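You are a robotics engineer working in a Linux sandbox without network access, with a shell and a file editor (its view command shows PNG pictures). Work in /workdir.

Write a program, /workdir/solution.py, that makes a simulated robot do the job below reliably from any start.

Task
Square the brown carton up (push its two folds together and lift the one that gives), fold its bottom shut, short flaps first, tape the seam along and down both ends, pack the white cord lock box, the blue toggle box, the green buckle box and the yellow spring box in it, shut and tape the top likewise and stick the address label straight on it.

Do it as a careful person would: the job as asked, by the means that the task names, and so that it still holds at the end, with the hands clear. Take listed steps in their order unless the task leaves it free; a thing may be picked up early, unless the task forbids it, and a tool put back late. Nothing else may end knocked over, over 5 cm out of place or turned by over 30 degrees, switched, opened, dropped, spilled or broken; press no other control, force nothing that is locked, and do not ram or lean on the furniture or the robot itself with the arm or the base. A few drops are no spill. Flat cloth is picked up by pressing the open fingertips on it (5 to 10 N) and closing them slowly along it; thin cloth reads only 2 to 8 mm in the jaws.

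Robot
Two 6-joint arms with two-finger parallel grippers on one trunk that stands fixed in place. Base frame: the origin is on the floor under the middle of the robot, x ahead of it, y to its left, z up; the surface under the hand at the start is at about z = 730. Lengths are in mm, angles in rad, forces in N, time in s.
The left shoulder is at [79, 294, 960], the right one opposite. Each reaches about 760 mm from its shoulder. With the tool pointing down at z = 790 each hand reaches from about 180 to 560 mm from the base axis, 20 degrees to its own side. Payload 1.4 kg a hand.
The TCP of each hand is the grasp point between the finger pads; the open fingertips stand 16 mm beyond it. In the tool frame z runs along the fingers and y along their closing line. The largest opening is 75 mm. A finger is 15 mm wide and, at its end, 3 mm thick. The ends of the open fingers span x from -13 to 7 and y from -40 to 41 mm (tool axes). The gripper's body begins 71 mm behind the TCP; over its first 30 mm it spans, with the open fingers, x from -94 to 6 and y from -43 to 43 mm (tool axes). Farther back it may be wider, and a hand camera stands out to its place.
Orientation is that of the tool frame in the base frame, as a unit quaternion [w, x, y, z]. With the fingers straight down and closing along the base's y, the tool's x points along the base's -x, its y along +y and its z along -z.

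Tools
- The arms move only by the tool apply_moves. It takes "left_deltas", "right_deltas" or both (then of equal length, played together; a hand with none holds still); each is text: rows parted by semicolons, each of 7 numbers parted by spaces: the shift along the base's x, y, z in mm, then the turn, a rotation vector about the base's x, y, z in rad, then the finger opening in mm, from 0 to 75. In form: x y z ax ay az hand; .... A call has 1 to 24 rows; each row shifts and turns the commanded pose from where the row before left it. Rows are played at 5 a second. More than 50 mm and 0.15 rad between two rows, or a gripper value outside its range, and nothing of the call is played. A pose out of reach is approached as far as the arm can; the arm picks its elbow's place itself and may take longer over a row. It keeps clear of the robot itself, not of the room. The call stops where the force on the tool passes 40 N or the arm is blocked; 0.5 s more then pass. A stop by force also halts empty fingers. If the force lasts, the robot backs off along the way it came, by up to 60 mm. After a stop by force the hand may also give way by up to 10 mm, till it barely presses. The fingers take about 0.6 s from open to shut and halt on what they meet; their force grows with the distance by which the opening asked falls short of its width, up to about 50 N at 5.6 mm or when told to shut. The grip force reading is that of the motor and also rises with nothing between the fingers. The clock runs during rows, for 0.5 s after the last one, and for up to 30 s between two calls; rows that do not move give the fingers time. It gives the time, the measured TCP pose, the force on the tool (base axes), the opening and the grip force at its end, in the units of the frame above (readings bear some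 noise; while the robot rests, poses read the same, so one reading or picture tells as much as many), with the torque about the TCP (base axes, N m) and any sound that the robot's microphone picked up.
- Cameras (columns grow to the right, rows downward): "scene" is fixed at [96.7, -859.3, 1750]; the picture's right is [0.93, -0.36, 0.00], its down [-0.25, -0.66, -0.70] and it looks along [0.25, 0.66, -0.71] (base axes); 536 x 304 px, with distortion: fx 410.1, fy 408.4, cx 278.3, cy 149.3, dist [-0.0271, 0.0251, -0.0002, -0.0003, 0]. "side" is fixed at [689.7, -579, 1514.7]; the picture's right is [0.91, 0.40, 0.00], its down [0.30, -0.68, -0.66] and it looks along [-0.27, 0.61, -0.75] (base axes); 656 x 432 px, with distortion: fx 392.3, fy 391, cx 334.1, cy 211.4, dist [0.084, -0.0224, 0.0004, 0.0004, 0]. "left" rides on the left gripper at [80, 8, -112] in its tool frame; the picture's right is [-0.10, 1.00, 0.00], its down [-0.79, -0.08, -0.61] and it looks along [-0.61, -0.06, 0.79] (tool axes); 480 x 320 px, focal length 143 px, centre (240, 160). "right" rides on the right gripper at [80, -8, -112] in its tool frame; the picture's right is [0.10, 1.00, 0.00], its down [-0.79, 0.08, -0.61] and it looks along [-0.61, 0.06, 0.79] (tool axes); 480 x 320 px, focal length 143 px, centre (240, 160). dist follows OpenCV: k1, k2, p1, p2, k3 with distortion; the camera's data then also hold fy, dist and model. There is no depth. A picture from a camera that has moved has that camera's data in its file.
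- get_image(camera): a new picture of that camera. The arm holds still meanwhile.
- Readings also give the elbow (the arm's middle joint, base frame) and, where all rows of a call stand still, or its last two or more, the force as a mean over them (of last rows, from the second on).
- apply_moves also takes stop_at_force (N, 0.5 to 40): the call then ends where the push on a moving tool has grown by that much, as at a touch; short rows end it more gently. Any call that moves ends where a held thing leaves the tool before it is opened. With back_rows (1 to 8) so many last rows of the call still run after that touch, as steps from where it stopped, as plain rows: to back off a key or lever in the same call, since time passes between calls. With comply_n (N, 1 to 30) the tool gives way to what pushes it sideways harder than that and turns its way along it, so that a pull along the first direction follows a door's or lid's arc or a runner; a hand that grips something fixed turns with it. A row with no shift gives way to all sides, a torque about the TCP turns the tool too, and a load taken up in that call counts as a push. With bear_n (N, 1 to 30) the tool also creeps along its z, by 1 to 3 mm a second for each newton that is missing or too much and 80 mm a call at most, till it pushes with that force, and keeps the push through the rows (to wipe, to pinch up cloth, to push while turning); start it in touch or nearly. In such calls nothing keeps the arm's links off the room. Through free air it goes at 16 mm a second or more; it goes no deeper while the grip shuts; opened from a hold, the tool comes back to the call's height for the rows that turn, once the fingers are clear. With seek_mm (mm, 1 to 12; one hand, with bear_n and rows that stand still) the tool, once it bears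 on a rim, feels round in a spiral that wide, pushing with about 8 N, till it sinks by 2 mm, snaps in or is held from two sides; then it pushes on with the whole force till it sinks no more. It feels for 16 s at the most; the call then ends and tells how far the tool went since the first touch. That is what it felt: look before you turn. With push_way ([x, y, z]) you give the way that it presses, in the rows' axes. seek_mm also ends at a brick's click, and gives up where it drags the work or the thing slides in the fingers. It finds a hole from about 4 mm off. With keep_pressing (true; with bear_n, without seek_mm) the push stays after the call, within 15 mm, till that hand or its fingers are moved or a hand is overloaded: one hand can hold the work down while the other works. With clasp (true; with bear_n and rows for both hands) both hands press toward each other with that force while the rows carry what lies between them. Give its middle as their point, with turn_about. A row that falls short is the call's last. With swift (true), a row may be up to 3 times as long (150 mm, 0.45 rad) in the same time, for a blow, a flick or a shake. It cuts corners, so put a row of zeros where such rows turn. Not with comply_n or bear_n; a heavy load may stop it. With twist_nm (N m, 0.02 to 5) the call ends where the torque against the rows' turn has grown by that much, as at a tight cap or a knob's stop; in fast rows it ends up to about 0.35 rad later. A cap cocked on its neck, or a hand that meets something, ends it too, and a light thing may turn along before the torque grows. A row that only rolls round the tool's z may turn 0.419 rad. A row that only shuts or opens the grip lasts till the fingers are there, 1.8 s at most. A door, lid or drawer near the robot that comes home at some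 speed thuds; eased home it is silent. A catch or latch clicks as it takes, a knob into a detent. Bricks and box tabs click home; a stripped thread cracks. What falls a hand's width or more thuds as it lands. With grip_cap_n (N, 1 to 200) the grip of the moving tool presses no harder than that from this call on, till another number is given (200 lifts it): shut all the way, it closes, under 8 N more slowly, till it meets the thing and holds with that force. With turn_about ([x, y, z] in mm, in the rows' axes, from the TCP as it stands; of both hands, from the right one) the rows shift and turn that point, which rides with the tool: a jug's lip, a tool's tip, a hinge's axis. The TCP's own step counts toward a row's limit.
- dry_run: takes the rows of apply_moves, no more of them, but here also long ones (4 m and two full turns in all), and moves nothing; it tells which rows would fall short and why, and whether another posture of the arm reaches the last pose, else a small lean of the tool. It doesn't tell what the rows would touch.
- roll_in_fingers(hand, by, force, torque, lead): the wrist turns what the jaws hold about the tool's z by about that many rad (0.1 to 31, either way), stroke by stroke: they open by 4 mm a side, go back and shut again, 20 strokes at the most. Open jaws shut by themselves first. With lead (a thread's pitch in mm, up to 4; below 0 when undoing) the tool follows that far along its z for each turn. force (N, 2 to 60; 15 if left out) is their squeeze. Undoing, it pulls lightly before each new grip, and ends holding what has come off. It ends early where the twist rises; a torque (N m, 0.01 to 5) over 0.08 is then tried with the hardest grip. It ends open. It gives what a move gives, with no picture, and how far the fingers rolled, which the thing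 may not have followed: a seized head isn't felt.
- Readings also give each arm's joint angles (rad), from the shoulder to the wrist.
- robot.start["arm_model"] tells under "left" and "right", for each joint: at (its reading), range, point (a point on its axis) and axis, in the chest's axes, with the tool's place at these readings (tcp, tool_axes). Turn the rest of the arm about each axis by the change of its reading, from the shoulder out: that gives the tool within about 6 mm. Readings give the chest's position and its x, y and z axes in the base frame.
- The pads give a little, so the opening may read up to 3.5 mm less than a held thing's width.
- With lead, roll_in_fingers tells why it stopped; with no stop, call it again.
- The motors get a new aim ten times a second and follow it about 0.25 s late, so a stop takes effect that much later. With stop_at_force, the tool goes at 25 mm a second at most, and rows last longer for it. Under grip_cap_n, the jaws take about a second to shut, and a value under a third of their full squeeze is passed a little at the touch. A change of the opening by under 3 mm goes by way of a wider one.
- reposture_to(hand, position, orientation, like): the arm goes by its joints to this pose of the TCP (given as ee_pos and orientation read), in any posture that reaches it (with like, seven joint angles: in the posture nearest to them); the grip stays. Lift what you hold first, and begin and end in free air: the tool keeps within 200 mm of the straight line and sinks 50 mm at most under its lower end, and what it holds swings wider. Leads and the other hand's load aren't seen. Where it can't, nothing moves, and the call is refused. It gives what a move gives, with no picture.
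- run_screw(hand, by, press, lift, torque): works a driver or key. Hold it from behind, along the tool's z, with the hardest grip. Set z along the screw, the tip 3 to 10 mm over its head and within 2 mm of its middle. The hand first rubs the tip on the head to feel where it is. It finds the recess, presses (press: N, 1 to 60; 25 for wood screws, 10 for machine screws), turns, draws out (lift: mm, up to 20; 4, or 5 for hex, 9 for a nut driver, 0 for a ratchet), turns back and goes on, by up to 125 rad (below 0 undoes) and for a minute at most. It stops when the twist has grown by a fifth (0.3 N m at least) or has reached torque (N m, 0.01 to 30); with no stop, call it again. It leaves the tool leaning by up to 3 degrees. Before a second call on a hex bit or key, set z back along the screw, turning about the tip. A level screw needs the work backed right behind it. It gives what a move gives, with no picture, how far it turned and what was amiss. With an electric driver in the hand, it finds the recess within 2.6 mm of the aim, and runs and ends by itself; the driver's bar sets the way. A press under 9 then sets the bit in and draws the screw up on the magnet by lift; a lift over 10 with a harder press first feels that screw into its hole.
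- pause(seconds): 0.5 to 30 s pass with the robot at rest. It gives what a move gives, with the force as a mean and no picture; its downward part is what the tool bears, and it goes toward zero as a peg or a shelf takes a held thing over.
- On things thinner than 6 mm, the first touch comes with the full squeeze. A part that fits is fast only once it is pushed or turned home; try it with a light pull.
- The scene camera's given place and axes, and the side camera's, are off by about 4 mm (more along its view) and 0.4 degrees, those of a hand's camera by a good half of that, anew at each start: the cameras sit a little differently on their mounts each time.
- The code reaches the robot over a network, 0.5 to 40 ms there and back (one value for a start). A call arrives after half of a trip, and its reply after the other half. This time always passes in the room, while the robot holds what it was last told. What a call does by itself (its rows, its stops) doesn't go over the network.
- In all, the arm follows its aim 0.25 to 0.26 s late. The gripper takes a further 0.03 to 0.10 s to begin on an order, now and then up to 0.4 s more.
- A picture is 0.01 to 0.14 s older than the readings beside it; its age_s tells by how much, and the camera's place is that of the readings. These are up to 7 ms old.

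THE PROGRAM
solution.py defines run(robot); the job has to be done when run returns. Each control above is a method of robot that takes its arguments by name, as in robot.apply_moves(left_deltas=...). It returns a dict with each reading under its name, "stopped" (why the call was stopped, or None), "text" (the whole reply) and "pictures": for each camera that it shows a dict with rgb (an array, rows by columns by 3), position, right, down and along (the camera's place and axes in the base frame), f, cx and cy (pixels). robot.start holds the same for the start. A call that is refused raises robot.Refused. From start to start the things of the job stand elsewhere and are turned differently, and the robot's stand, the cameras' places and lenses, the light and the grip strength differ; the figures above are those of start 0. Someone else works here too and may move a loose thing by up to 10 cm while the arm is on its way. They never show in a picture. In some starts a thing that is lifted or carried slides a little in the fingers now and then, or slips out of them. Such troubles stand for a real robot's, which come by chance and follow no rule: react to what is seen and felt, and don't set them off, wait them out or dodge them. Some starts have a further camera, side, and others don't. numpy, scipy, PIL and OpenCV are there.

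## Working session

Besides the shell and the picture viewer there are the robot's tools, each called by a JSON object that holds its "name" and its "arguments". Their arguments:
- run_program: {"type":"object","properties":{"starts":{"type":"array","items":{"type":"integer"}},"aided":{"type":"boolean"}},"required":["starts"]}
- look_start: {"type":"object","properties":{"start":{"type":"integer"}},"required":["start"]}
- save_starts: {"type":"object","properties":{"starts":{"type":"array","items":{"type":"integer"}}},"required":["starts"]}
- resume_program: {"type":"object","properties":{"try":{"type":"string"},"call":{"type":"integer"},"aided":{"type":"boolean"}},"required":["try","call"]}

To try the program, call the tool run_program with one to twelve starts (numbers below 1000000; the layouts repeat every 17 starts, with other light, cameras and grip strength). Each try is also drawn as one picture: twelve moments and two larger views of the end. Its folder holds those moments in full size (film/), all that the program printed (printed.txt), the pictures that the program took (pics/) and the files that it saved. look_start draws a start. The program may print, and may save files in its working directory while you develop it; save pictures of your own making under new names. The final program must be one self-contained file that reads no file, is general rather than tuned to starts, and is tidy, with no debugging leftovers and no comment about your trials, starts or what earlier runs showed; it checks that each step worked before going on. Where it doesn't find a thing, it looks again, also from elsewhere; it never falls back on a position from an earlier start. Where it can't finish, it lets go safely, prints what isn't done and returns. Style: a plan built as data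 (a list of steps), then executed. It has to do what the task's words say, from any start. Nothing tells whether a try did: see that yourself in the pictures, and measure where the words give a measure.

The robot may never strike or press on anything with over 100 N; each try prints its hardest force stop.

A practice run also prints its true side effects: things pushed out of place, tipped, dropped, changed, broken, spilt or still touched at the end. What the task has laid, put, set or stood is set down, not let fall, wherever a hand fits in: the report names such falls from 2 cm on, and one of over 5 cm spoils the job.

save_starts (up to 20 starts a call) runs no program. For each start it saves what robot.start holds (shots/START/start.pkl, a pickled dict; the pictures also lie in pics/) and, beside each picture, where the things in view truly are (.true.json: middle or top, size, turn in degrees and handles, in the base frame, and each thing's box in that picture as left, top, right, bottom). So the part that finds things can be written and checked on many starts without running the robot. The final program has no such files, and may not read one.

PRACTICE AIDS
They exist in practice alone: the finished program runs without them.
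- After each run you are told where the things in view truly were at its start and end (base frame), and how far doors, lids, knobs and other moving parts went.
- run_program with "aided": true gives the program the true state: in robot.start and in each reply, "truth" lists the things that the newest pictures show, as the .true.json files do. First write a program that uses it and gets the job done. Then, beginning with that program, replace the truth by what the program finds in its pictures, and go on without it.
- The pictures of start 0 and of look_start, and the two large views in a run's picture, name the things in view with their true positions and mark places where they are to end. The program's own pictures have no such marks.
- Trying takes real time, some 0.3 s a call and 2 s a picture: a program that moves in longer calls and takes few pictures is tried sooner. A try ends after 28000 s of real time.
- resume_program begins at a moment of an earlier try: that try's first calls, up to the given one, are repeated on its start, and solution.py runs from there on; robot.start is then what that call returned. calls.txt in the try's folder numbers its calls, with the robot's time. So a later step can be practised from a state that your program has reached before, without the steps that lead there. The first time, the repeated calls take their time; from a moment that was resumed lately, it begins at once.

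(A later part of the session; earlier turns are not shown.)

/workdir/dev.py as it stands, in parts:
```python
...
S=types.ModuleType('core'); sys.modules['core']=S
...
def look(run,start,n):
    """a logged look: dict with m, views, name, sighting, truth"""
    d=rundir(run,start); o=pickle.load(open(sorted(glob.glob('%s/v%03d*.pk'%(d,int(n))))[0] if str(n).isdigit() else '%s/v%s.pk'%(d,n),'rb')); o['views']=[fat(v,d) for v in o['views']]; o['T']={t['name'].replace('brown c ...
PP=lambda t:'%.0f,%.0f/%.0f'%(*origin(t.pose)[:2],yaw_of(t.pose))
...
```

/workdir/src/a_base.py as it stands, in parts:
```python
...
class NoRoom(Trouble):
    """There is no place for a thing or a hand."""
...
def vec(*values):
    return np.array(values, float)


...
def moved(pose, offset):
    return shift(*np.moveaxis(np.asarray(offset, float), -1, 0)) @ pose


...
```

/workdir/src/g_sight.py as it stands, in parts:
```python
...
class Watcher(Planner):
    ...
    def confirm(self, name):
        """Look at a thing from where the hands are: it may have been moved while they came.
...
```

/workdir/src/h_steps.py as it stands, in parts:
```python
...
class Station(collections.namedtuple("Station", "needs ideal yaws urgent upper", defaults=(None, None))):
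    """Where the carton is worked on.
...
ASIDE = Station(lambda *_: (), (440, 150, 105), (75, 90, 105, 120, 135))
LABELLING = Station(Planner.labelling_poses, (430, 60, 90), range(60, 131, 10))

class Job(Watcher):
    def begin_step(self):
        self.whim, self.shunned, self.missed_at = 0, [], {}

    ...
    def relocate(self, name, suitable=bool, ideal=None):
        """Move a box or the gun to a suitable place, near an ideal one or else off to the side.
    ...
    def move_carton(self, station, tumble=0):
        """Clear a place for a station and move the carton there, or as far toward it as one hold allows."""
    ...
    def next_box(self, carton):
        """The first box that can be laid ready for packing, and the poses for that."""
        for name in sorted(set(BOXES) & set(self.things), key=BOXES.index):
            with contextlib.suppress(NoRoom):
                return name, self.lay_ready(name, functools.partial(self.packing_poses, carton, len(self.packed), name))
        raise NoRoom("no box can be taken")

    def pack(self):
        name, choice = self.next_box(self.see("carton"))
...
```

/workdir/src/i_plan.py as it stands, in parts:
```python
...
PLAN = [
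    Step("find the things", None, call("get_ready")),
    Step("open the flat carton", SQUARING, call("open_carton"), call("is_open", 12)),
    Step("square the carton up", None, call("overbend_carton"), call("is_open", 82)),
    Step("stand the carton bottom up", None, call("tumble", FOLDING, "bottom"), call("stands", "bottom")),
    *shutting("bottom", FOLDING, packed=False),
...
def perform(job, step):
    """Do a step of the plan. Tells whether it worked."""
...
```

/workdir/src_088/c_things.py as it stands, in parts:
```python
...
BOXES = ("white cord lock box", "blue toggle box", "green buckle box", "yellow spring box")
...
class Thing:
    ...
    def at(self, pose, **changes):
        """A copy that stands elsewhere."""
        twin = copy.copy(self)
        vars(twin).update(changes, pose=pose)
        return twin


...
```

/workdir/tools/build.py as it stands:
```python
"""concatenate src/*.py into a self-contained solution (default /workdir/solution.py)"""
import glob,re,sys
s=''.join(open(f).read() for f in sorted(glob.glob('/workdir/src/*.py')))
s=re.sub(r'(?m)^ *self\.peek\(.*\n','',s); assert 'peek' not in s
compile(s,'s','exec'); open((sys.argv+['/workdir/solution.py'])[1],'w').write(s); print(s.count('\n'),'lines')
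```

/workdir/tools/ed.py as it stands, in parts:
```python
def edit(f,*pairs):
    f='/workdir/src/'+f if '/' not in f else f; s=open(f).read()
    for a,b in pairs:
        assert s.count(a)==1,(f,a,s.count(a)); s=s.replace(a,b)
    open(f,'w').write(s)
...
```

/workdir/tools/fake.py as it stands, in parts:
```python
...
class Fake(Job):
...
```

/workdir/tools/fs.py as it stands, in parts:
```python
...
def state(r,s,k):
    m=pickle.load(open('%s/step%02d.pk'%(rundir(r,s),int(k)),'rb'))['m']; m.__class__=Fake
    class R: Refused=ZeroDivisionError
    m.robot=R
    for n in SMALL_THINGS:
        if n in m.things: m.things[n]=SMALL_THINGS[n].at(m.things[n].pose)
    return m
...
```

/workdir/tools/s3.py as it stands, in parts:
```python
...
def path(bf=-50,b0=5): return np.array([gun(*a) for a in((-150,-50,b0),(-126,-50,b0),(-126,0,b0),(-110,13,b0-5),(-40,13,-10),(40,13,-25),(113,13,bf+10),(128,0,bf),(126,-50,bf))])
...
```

View /workdir/v/m1.png

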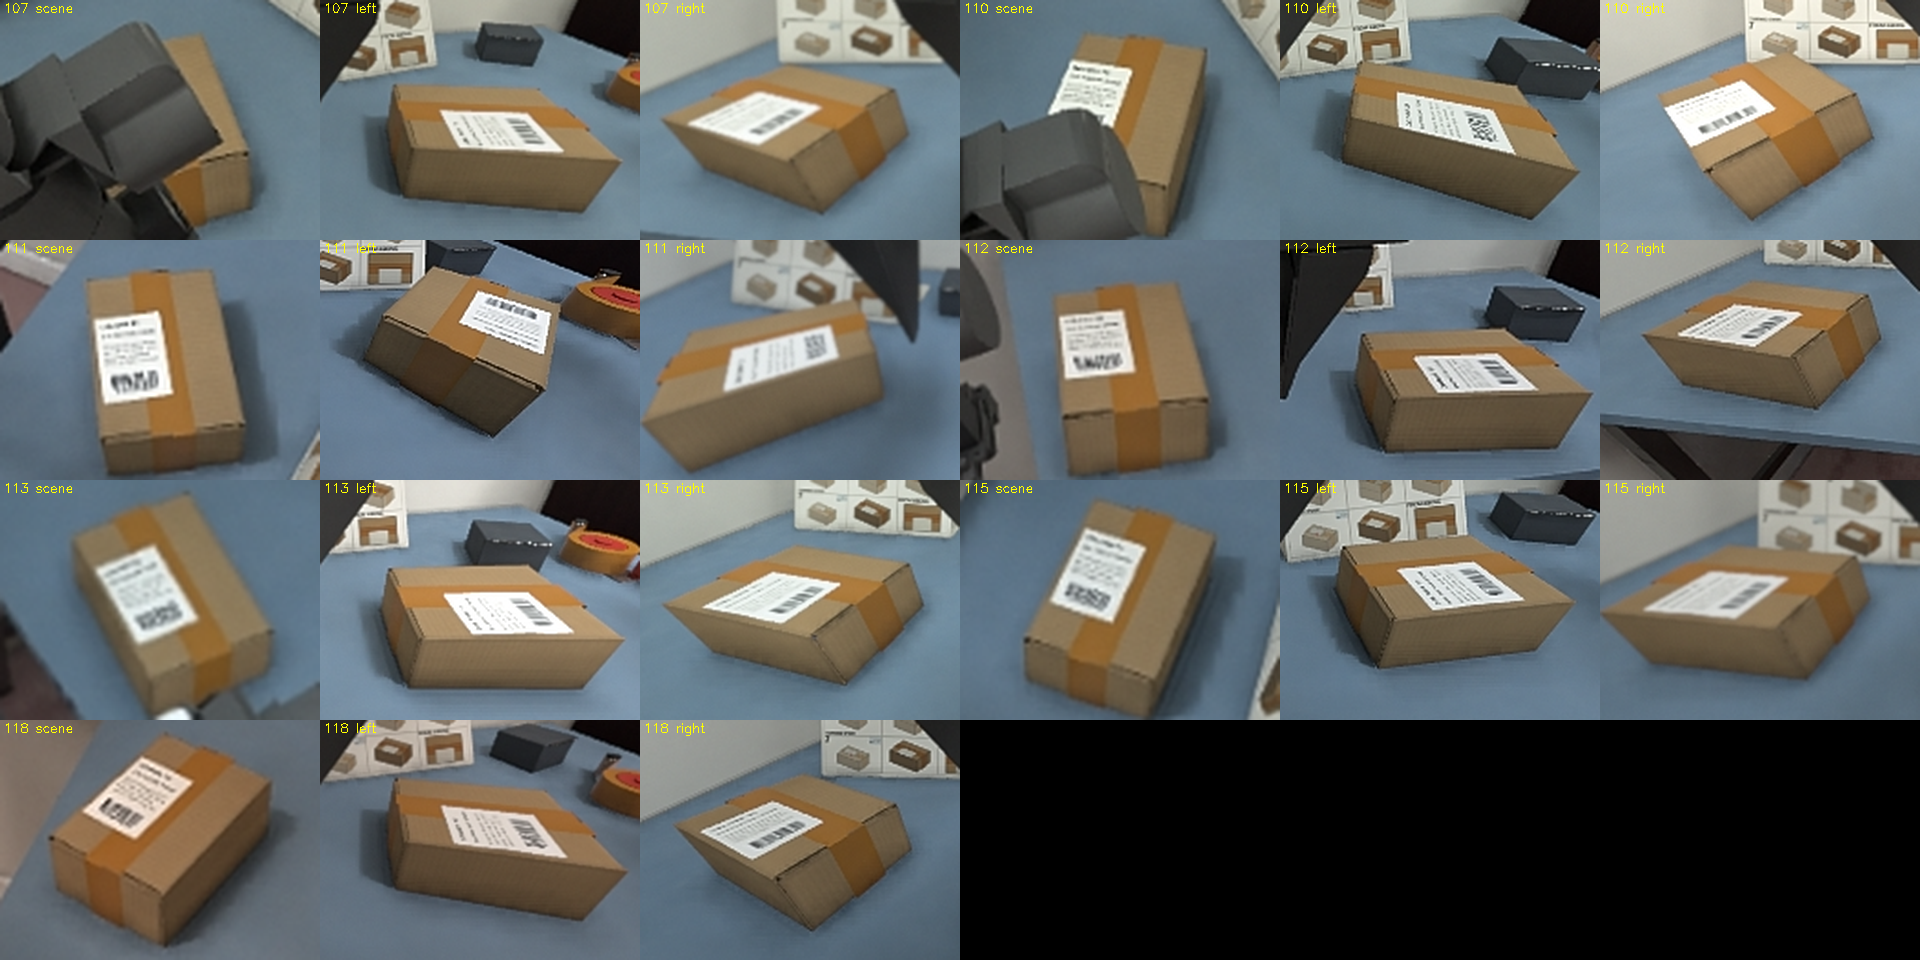

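View /workdir/runs/088_start115/film.png

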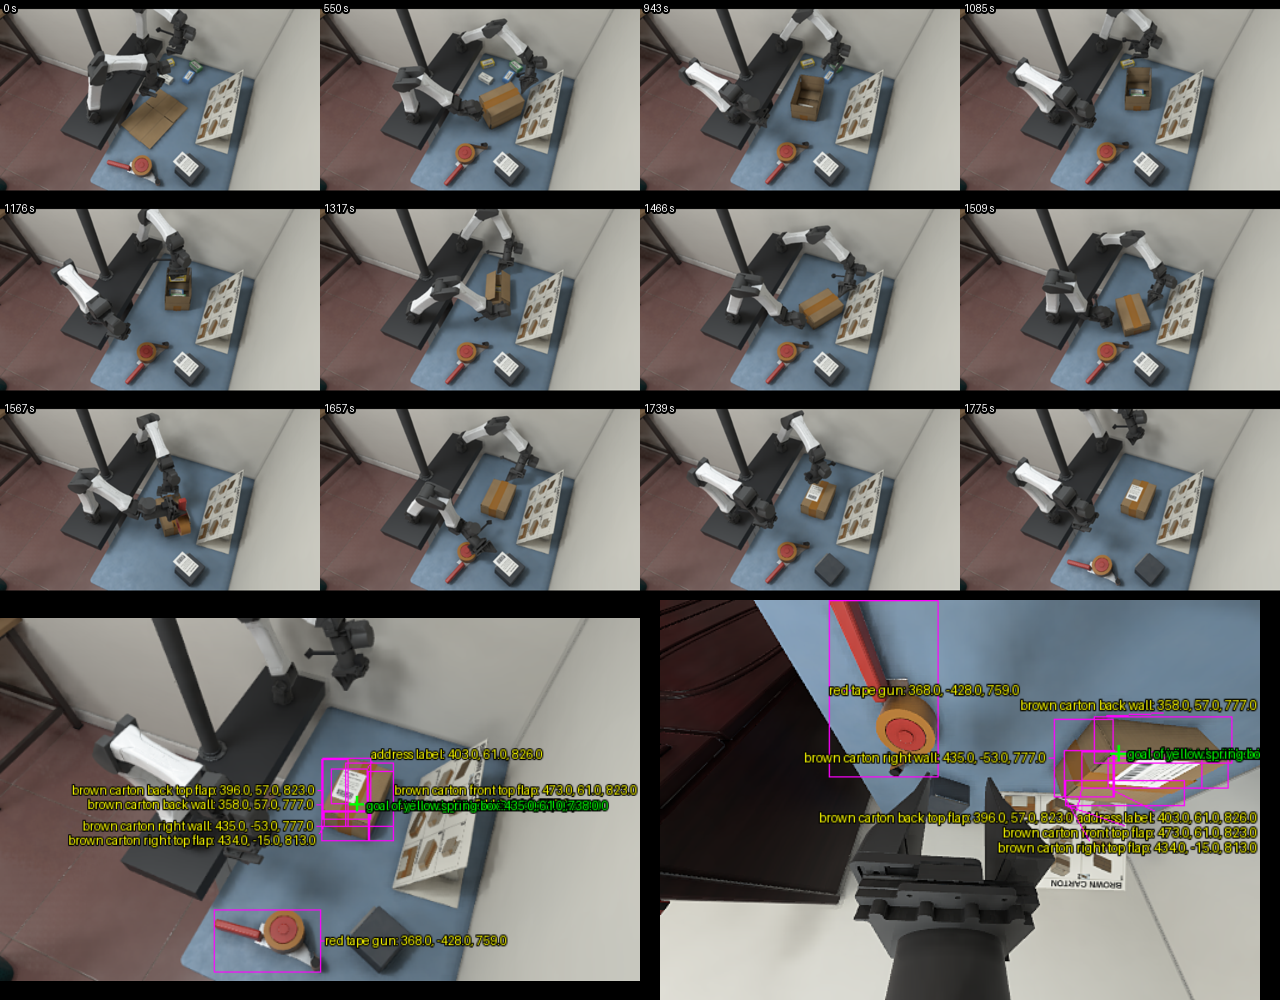

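```bash
cd /workdir; cat > /tmp/u.py <<'E'
import sys; sys.path[:0]=['/workdir','/workdir/tools']
from dev import *
o=look(87,74,'984labc'); m=o['m']; m.peek=lambda *a:None; m.views_of=lambda t:o['views']; m.begin_step()
for k in range(3):
    if k==2: m.things['label']=m.things['label'].at(moved(m.things['label'].pose,vec(0,12,0)))
    try: print(k,PP(m.confirm('label')))
    except Trouble as e: print(k,e)
E
timeout 40 python /tmp/u.py; grep -n "^== 1[3-7]\|TROUBLE\|drag\|put \|clasp" runs/087_start78/log.txt | sed -n '/== 13/,/== 17/p' | cut -c1-120; grep -n "def filling_poses" -A22 src/f_holds.py;  grep -n "def packing_poses" -A22 src/f_holds.py; grep -n "def footing" -A12 src/f_holds.py
```

```text
0 the label is no longer where it was
1 627,-276/-14
2 the label is no longer where it was
154:== 13 pack box 1 of 4 #497 950s real 1566 cpu 142
155:#497 clasp 495,60/95 [30, 30]
158:#510 clasp 464,105/100 [30, 30]
163:#535 put white 440,420/0
170:== 14 pack box 2 of 4 #575 1101s real 1887 cpu 206
179:== 15 pack box 3 of 4 #608 1150s real 1975 cpu 215
182:#608 drag green buckle box 706,189/-98 [11]
185:#621 drag green buckle box 709,191/-99 [9]
190:#646 put yellow 470,375/0
197:== 16 pack box 4 of 4 #687 1267s real 2154 cpu 233
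200:#687 drag green buckle box 684,266/-99 [10]
203:#700 drag green buckle box 687,268/-99 [8]
206:#713 TROUBLE pack box 4 of 4: no box can be taken
208:#723 clasp 495,15/101 [30, 30]
211:#737 clasp 464,15/100 [30, 30]
215:#750 drag green buckle box 614,214/-99 [25]
219:#775 put green 470,420/0
228:== 17 fold the short top flaps #826 1499s real 2538 cpu 297
439:    def filling_poses(self, carton):
440-        """All that packing the carton and shutting it on the boxes takes."""
441-        for number in range(len(BOXES) - 1):
442-            yield self.packing_poses(carton, number)
443-        yield from self.folding_poses(carton, True)
444-
445-    def turning_poses(self, carton, motion):
446-        """A clasp that gives the carton a turn in its own frame."""
447-        for hand in HANDS:
448-            yield self.clasp_poses(hand, carton_way(carton, carton.at(carton.pose @ motion)))
449-
450-    def footing(self, thing, skip, room=0):
451-        """What a thing on the table has to spare (mm) from the edge and, beyond some room, from the others."""
452-        inside = (TABLE_HALF - abs(carry(inv(self.things["table"].pose), thing.feet())[:, :2])).min()
453-        return min(inside - BRINK, block_distance(thing.points(), self.obstacles(skip + ("table",))).min() - 8 - room)
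454-
455-    def headroom(self, name, thing):
456-        """What a thing has to spare (mm) as it is lifted straight up."""
457-        return block_distance(thing.points() + vec(60, 120)[:, None, None] * Z, self.obstacles((name,))).min()
458-
459-    def best_place(self, places, needs, least=0):
460-        """The first of some places where all needs are amply met, or else the best."""
461-        best, most = None, least
241:    def packing_poses(self, carton, number, name=None, box=None):
242-        """The left hand over and at a box, if one is given, and on its way down into the carton."""
243-        along, layer = SLOTS[number]
244-        grips, cost = box_grips((14, 26), (0, 8, 16), (0,))
245-        k, tilt, pitch, across = combinations(range(len(grips)), (0, 6, 12), (10, 25), (0, 10))
246-        grips, cost = grips[k.astype(int)], cost[k.astype(int)] + tilt / 4 + across / 10
247-        height = -SHORT_HINGE + CARD / 2 + (2 * layer + 1) * BOX_HALF[2]
248-        drop = np.maximum(4 + BOX_HALF[1] * sin(tilt), 0 if layer else 11)
249-        slot = carton.pose @ shift(along, across, height + drop) @ turn("z", 90)
250-        rise = LONG_HINGE + FLAP + 45 - height
251-        poses = [moved(slot, share * rise * Z) @ turn("x", tilt) @ turn("y", share ** 2 * pitch) @ grips
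252-                 for share in (1, 0.7, 0.35, 0)]
253-        poses = [pose @ inv(grips) @ turn("z", 180 * (grips[:, 0, 0] < 0)) @ grips for pose in poses]
254-        near = [[carton]] * len(poses)
255-        if box:
256-            poses = [box.pose @ grips @ HOVER, box.pose @ grips] + poses
257-            near = [[self.things["table"], carton]] * 2 + near
258-        return self.choose("left", np.stack(poses, 1), BOX_GAP + 4, cost, near=near, margin=3,
259-                           skip=("carton", "table", name))
260-
261-    def label_poses(self, carton, skip=()):
262-        """One hand at the feeder and on the carton with the label, the other pressing it on, and its place there.
263-
450:    def footing(self, thing, skip, room=0):
451-        """What a thing on the table has to spare (mm) from the edge and, beyond some room, from the others."""
452-        inside = (TABLE_HALF - abs(carry(inv(self.things["table"].pose), thing.feet())[:, :2])).min()
453-        return min(inside - BRINK, block_distance(thing.points(), self.obstacles(skip + ("table",))).min() - 8 - room)
454-
455-    def headroom(self, name, thing):
456-        """What a thing has to spare (mm) as it is lifted straight up."""
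457-        return block_distance(thing.points() + vec(60, 120)[:, None, None] * Z, self.obstacles((name,))).min()
458-
459-    def best_place(self, places, needs, least=0):
460-        """The first of some places where all needs are amply met, or else the best."""
461-        best, most = None, least
462-        for count, place in enumerate(itertools.islice(places, 60 if least else 500)):
```

View /workdir/runs/088_start112/film.png

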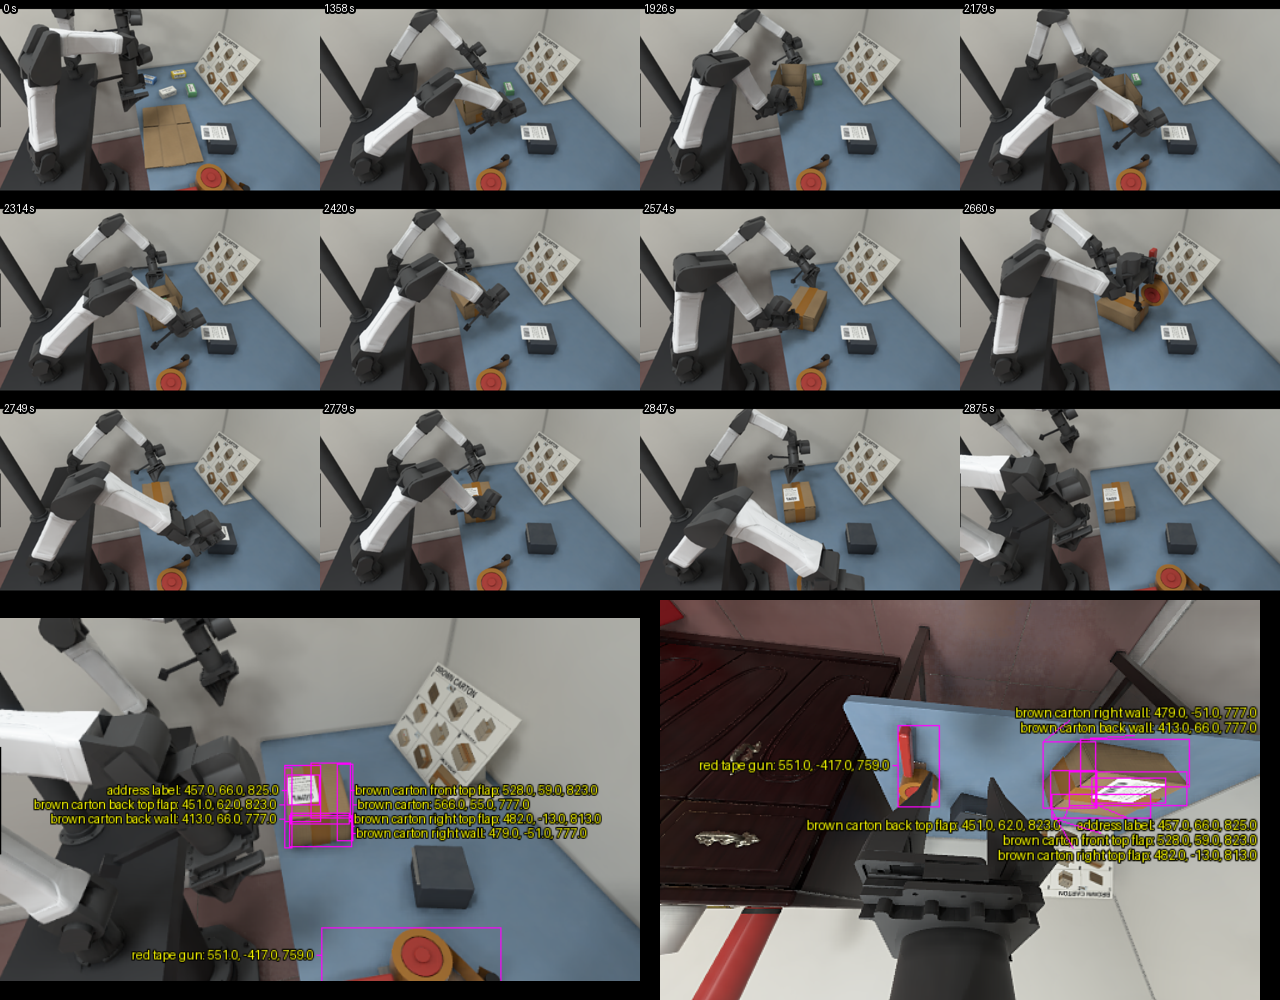

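```bash
cd /workdir; python - <<'E'
import sys; sys.path.insert(0,'tools')
from ed import edit
edit('h_steps.py',
('''        """The first box that can be laid ready for packing, and the poses for that."""
        for name in sorted(set(BOXES) & set(self.things), key=BOXES.index):
''','''        """The first box that can be laid ready for packing, and the poses for that.

        If there is none at a later try either, one is fetched from behind the carton for the next.
        """
        names = sorted(set(BOXES) & set(self.things), key=BOXES.index)
        for name in names:
'''),
('''        raise NoRoom("no box can be taken")
''','''        if self.whim and names:
            self.move_carton(OFF_RIGHT)
            self.relocate(names[0])
        raise NoRoom("no box can be taken")
'''),
('''LABELLING = Station(''','''OFF_RIGHT = ASIDE._replace(ideal=(440, -80, 90), yaws=(75, 90, 105))
LABELLING = Station('''))
E
cat > /tmp/r112.py <<'E'
import sys; sys.path[:0]=['/workdir','/workdir/tools']
from fs import *
S.TRIES=4
m=state(87,78,16); n=[0]; real=Fake.lay_ready
def lay(self,*a,**k):
    n[0]+=1
    if n[0]<=2: raise NoRoom('forced')
    return real(self,*a,**k)
Fake.lay_ready=lay
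d=Fake.drag
def drag(self,name,way,c): print('drag merit',round(float(c[0].merit)),end=' '); d(self,name,way,c)
Fake.drag=drag
for k in (16,17):
    t0=time.time(); print(' [%d]'%k,perform(m,PLAN[k]),round(time.time()-t0),flush=True)
E
python tools/build.py /tmp/final.py; mkdir -p /tmp/built; cp /tmp/final.py /tmp/built/s.py
(timeout 170 python /tmp/r112.py > /tmp/a1 2>&1 & SRC=/tmp/built OMP_NUM_THREADS=1 timeout 170 python -u tools/fake.py 8 > /tmp/a2 2>&1; SRC=/tmp/built OMP_NUM_THREADS=1 timeout 80 python -u tools/fake.py 0 >> /tmp/a2 2>&1; wait); cat /tmp/a1 /tmp/a2
```

```text
2921 lines
pack box 4 of 4: no box can be taken
 >450,15/89 >465,15/100 >470,-80/90drag merit 29  drag-gre>597,173/-98 gre>470,420/0pack box 4 of 4: no box can be taken
 >465,15/100 [16] True 60
 [17] True 0
LAYOUT 8: [0] drag-car>390,-89/80 >369,34/100 [5] gun>360,-389/75 >429,-60/124 >460,-45/45 >470,-45/-52 [10] >425,-20/90 >425,25/90 >405,60/100 [15] gre>380,374/0 (merit 1) yel>320,240/75 [20] >430,-14/132 >459,-45/52 >470,-45/-44 {22: 24s} >430,60/69 {24: 34s} [25] gun>483,-436/1 cpu 104 sim 1080
LAYOUT 0: [0] whi>320,375/0 gre>320,285/25 drag-car>390,-44/90 >370,35/100 [5] gun>390,-389/75 >430,-59/123 >460,0/45 >440,-45/-44 [10] >425,-19/89 >425,-20/90 >405,60/100 [15] yel>350,329/0 [20] >430,-59/124 >460,-45/52 >470,-45/-44 gun>329,-480/54 >430,60/89 {24: 14s} [25] gun>391,-348/14 cpu 54 sim 1097
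```

```bash
cd /workdir; python tools/build.py; cmp solution.py /tmp/final.py && echo same-as-dry-run; diff src_088/solution_088.txt solution.py; grep -nE "[^_]open\(|pickle|truth|peek|TODO|layout|trial[s ]|start [0-9]|run [0-9]" solution.py; cd /tmp && python -c "
import importlib.util
s=importlib.util.spec_from_file_location('sol','/workdir/solution.py'); m=importlib.util.module_from_spec(s); s.loader.exec_module(m); print(len(m.PLAN), callable(m.run))"; ls -l --time-style=+%T /workdir/runs/088_start1{11,13,10}/film.png
```

```text
2921 lines
same-as-dry-run
32a33,36
> class NoPlace(Trouble):
>     """The carton cannot be moved to any better place."""
> 
> 
1806a1811
>         self.missed_at = {}                 # the place at which a close look last failed to show a thing
2059c2064,2067
<         """Look at a thing from where the hands are: it may have been moved while they came."""
---
>         """Look at a thing from where the hands are: it may have been moved while they came.
> 
>         If it was missed at this place before and has been seen there since, the view from here is to blame.
>         """
2063c2071,2072
<         if sighting.missed > sighting.found + 5:
---
>         if sighting.missed > sighting.found + 5 and norm(origin(thing.pose) - self.missed_at.get(name, 0)) > 8:
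>             self.missed_at[name] = origin(thing.pose)
2144a2154
> OFF_RIGHT = ASIDE._replace(ideal=(440, -80, 90), yaws=(75, 90, 105))
2150c2160
<         self.whim, self.shunned = 0, []
---
>         self.whim, self.shunned, self.missed_at = 0, [], {}
2370c2380
<         """See to it that the carton is at a station."""
---
>         """See to it that the carton is at a station. If it cannot be moved, less will do where it is."""
2377c2387,2390
<                 self.move_carton(station)
---
>                 try:
>                     self.move_carton(station)
>                 except NoPlace:
>                     self.shunned = []
2423c2436
<         raise Trouble("no place to work on the carton")
---
>         raise NoPlace("no place to work on the carton")
2666,2667c2679,2684
<         """The first box that can be laid ready for packing, and the poses for that."""
<         for name in sorted(set(BOXES) & set(self.things), key=BOXES.index):
---
>         """The first box that can be laid ready for packing, and the poses for that.
> 
>         If there is none at a later try either, one is fetched from behind the carton for the next.
>         """
>         names = sorted(set(BOXES) & set(self.things), key=BOXES.index)
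>         for name in names:
2669a2687,2689
>         if self.whim and names:
>             self.move_carton(OFF_RIGHT)
>             self.relocate(names[0])
2707d2726
<         self.grip(hand, 0)
2710a2730
>         self.grip(hand, 0)
2757a2778,2780
>         stray = -self.lag(hand) * vec(1, 1, 0)
>         if norm(stray) > 15:                # the wrist is at its limit: press where the label has come to lie
>             goal, pressing = moved(goal, stray), moved(pressing, stray)
2834c2857
< TRIES = 8
---
> TRIES = 12
28 True
-rw-r--r-- 1 agent agent 1281163 00:00:00 /workdir/runs/088_start110/film.png
-rw-r--r-- 1 agent agent 1292388 00:00:00 /workdir/runs/088_start111/film.png
-rw-r--r-- 1 agent agent 1222529 00:00:00 /workdir/runs/088_start113/film.png
```

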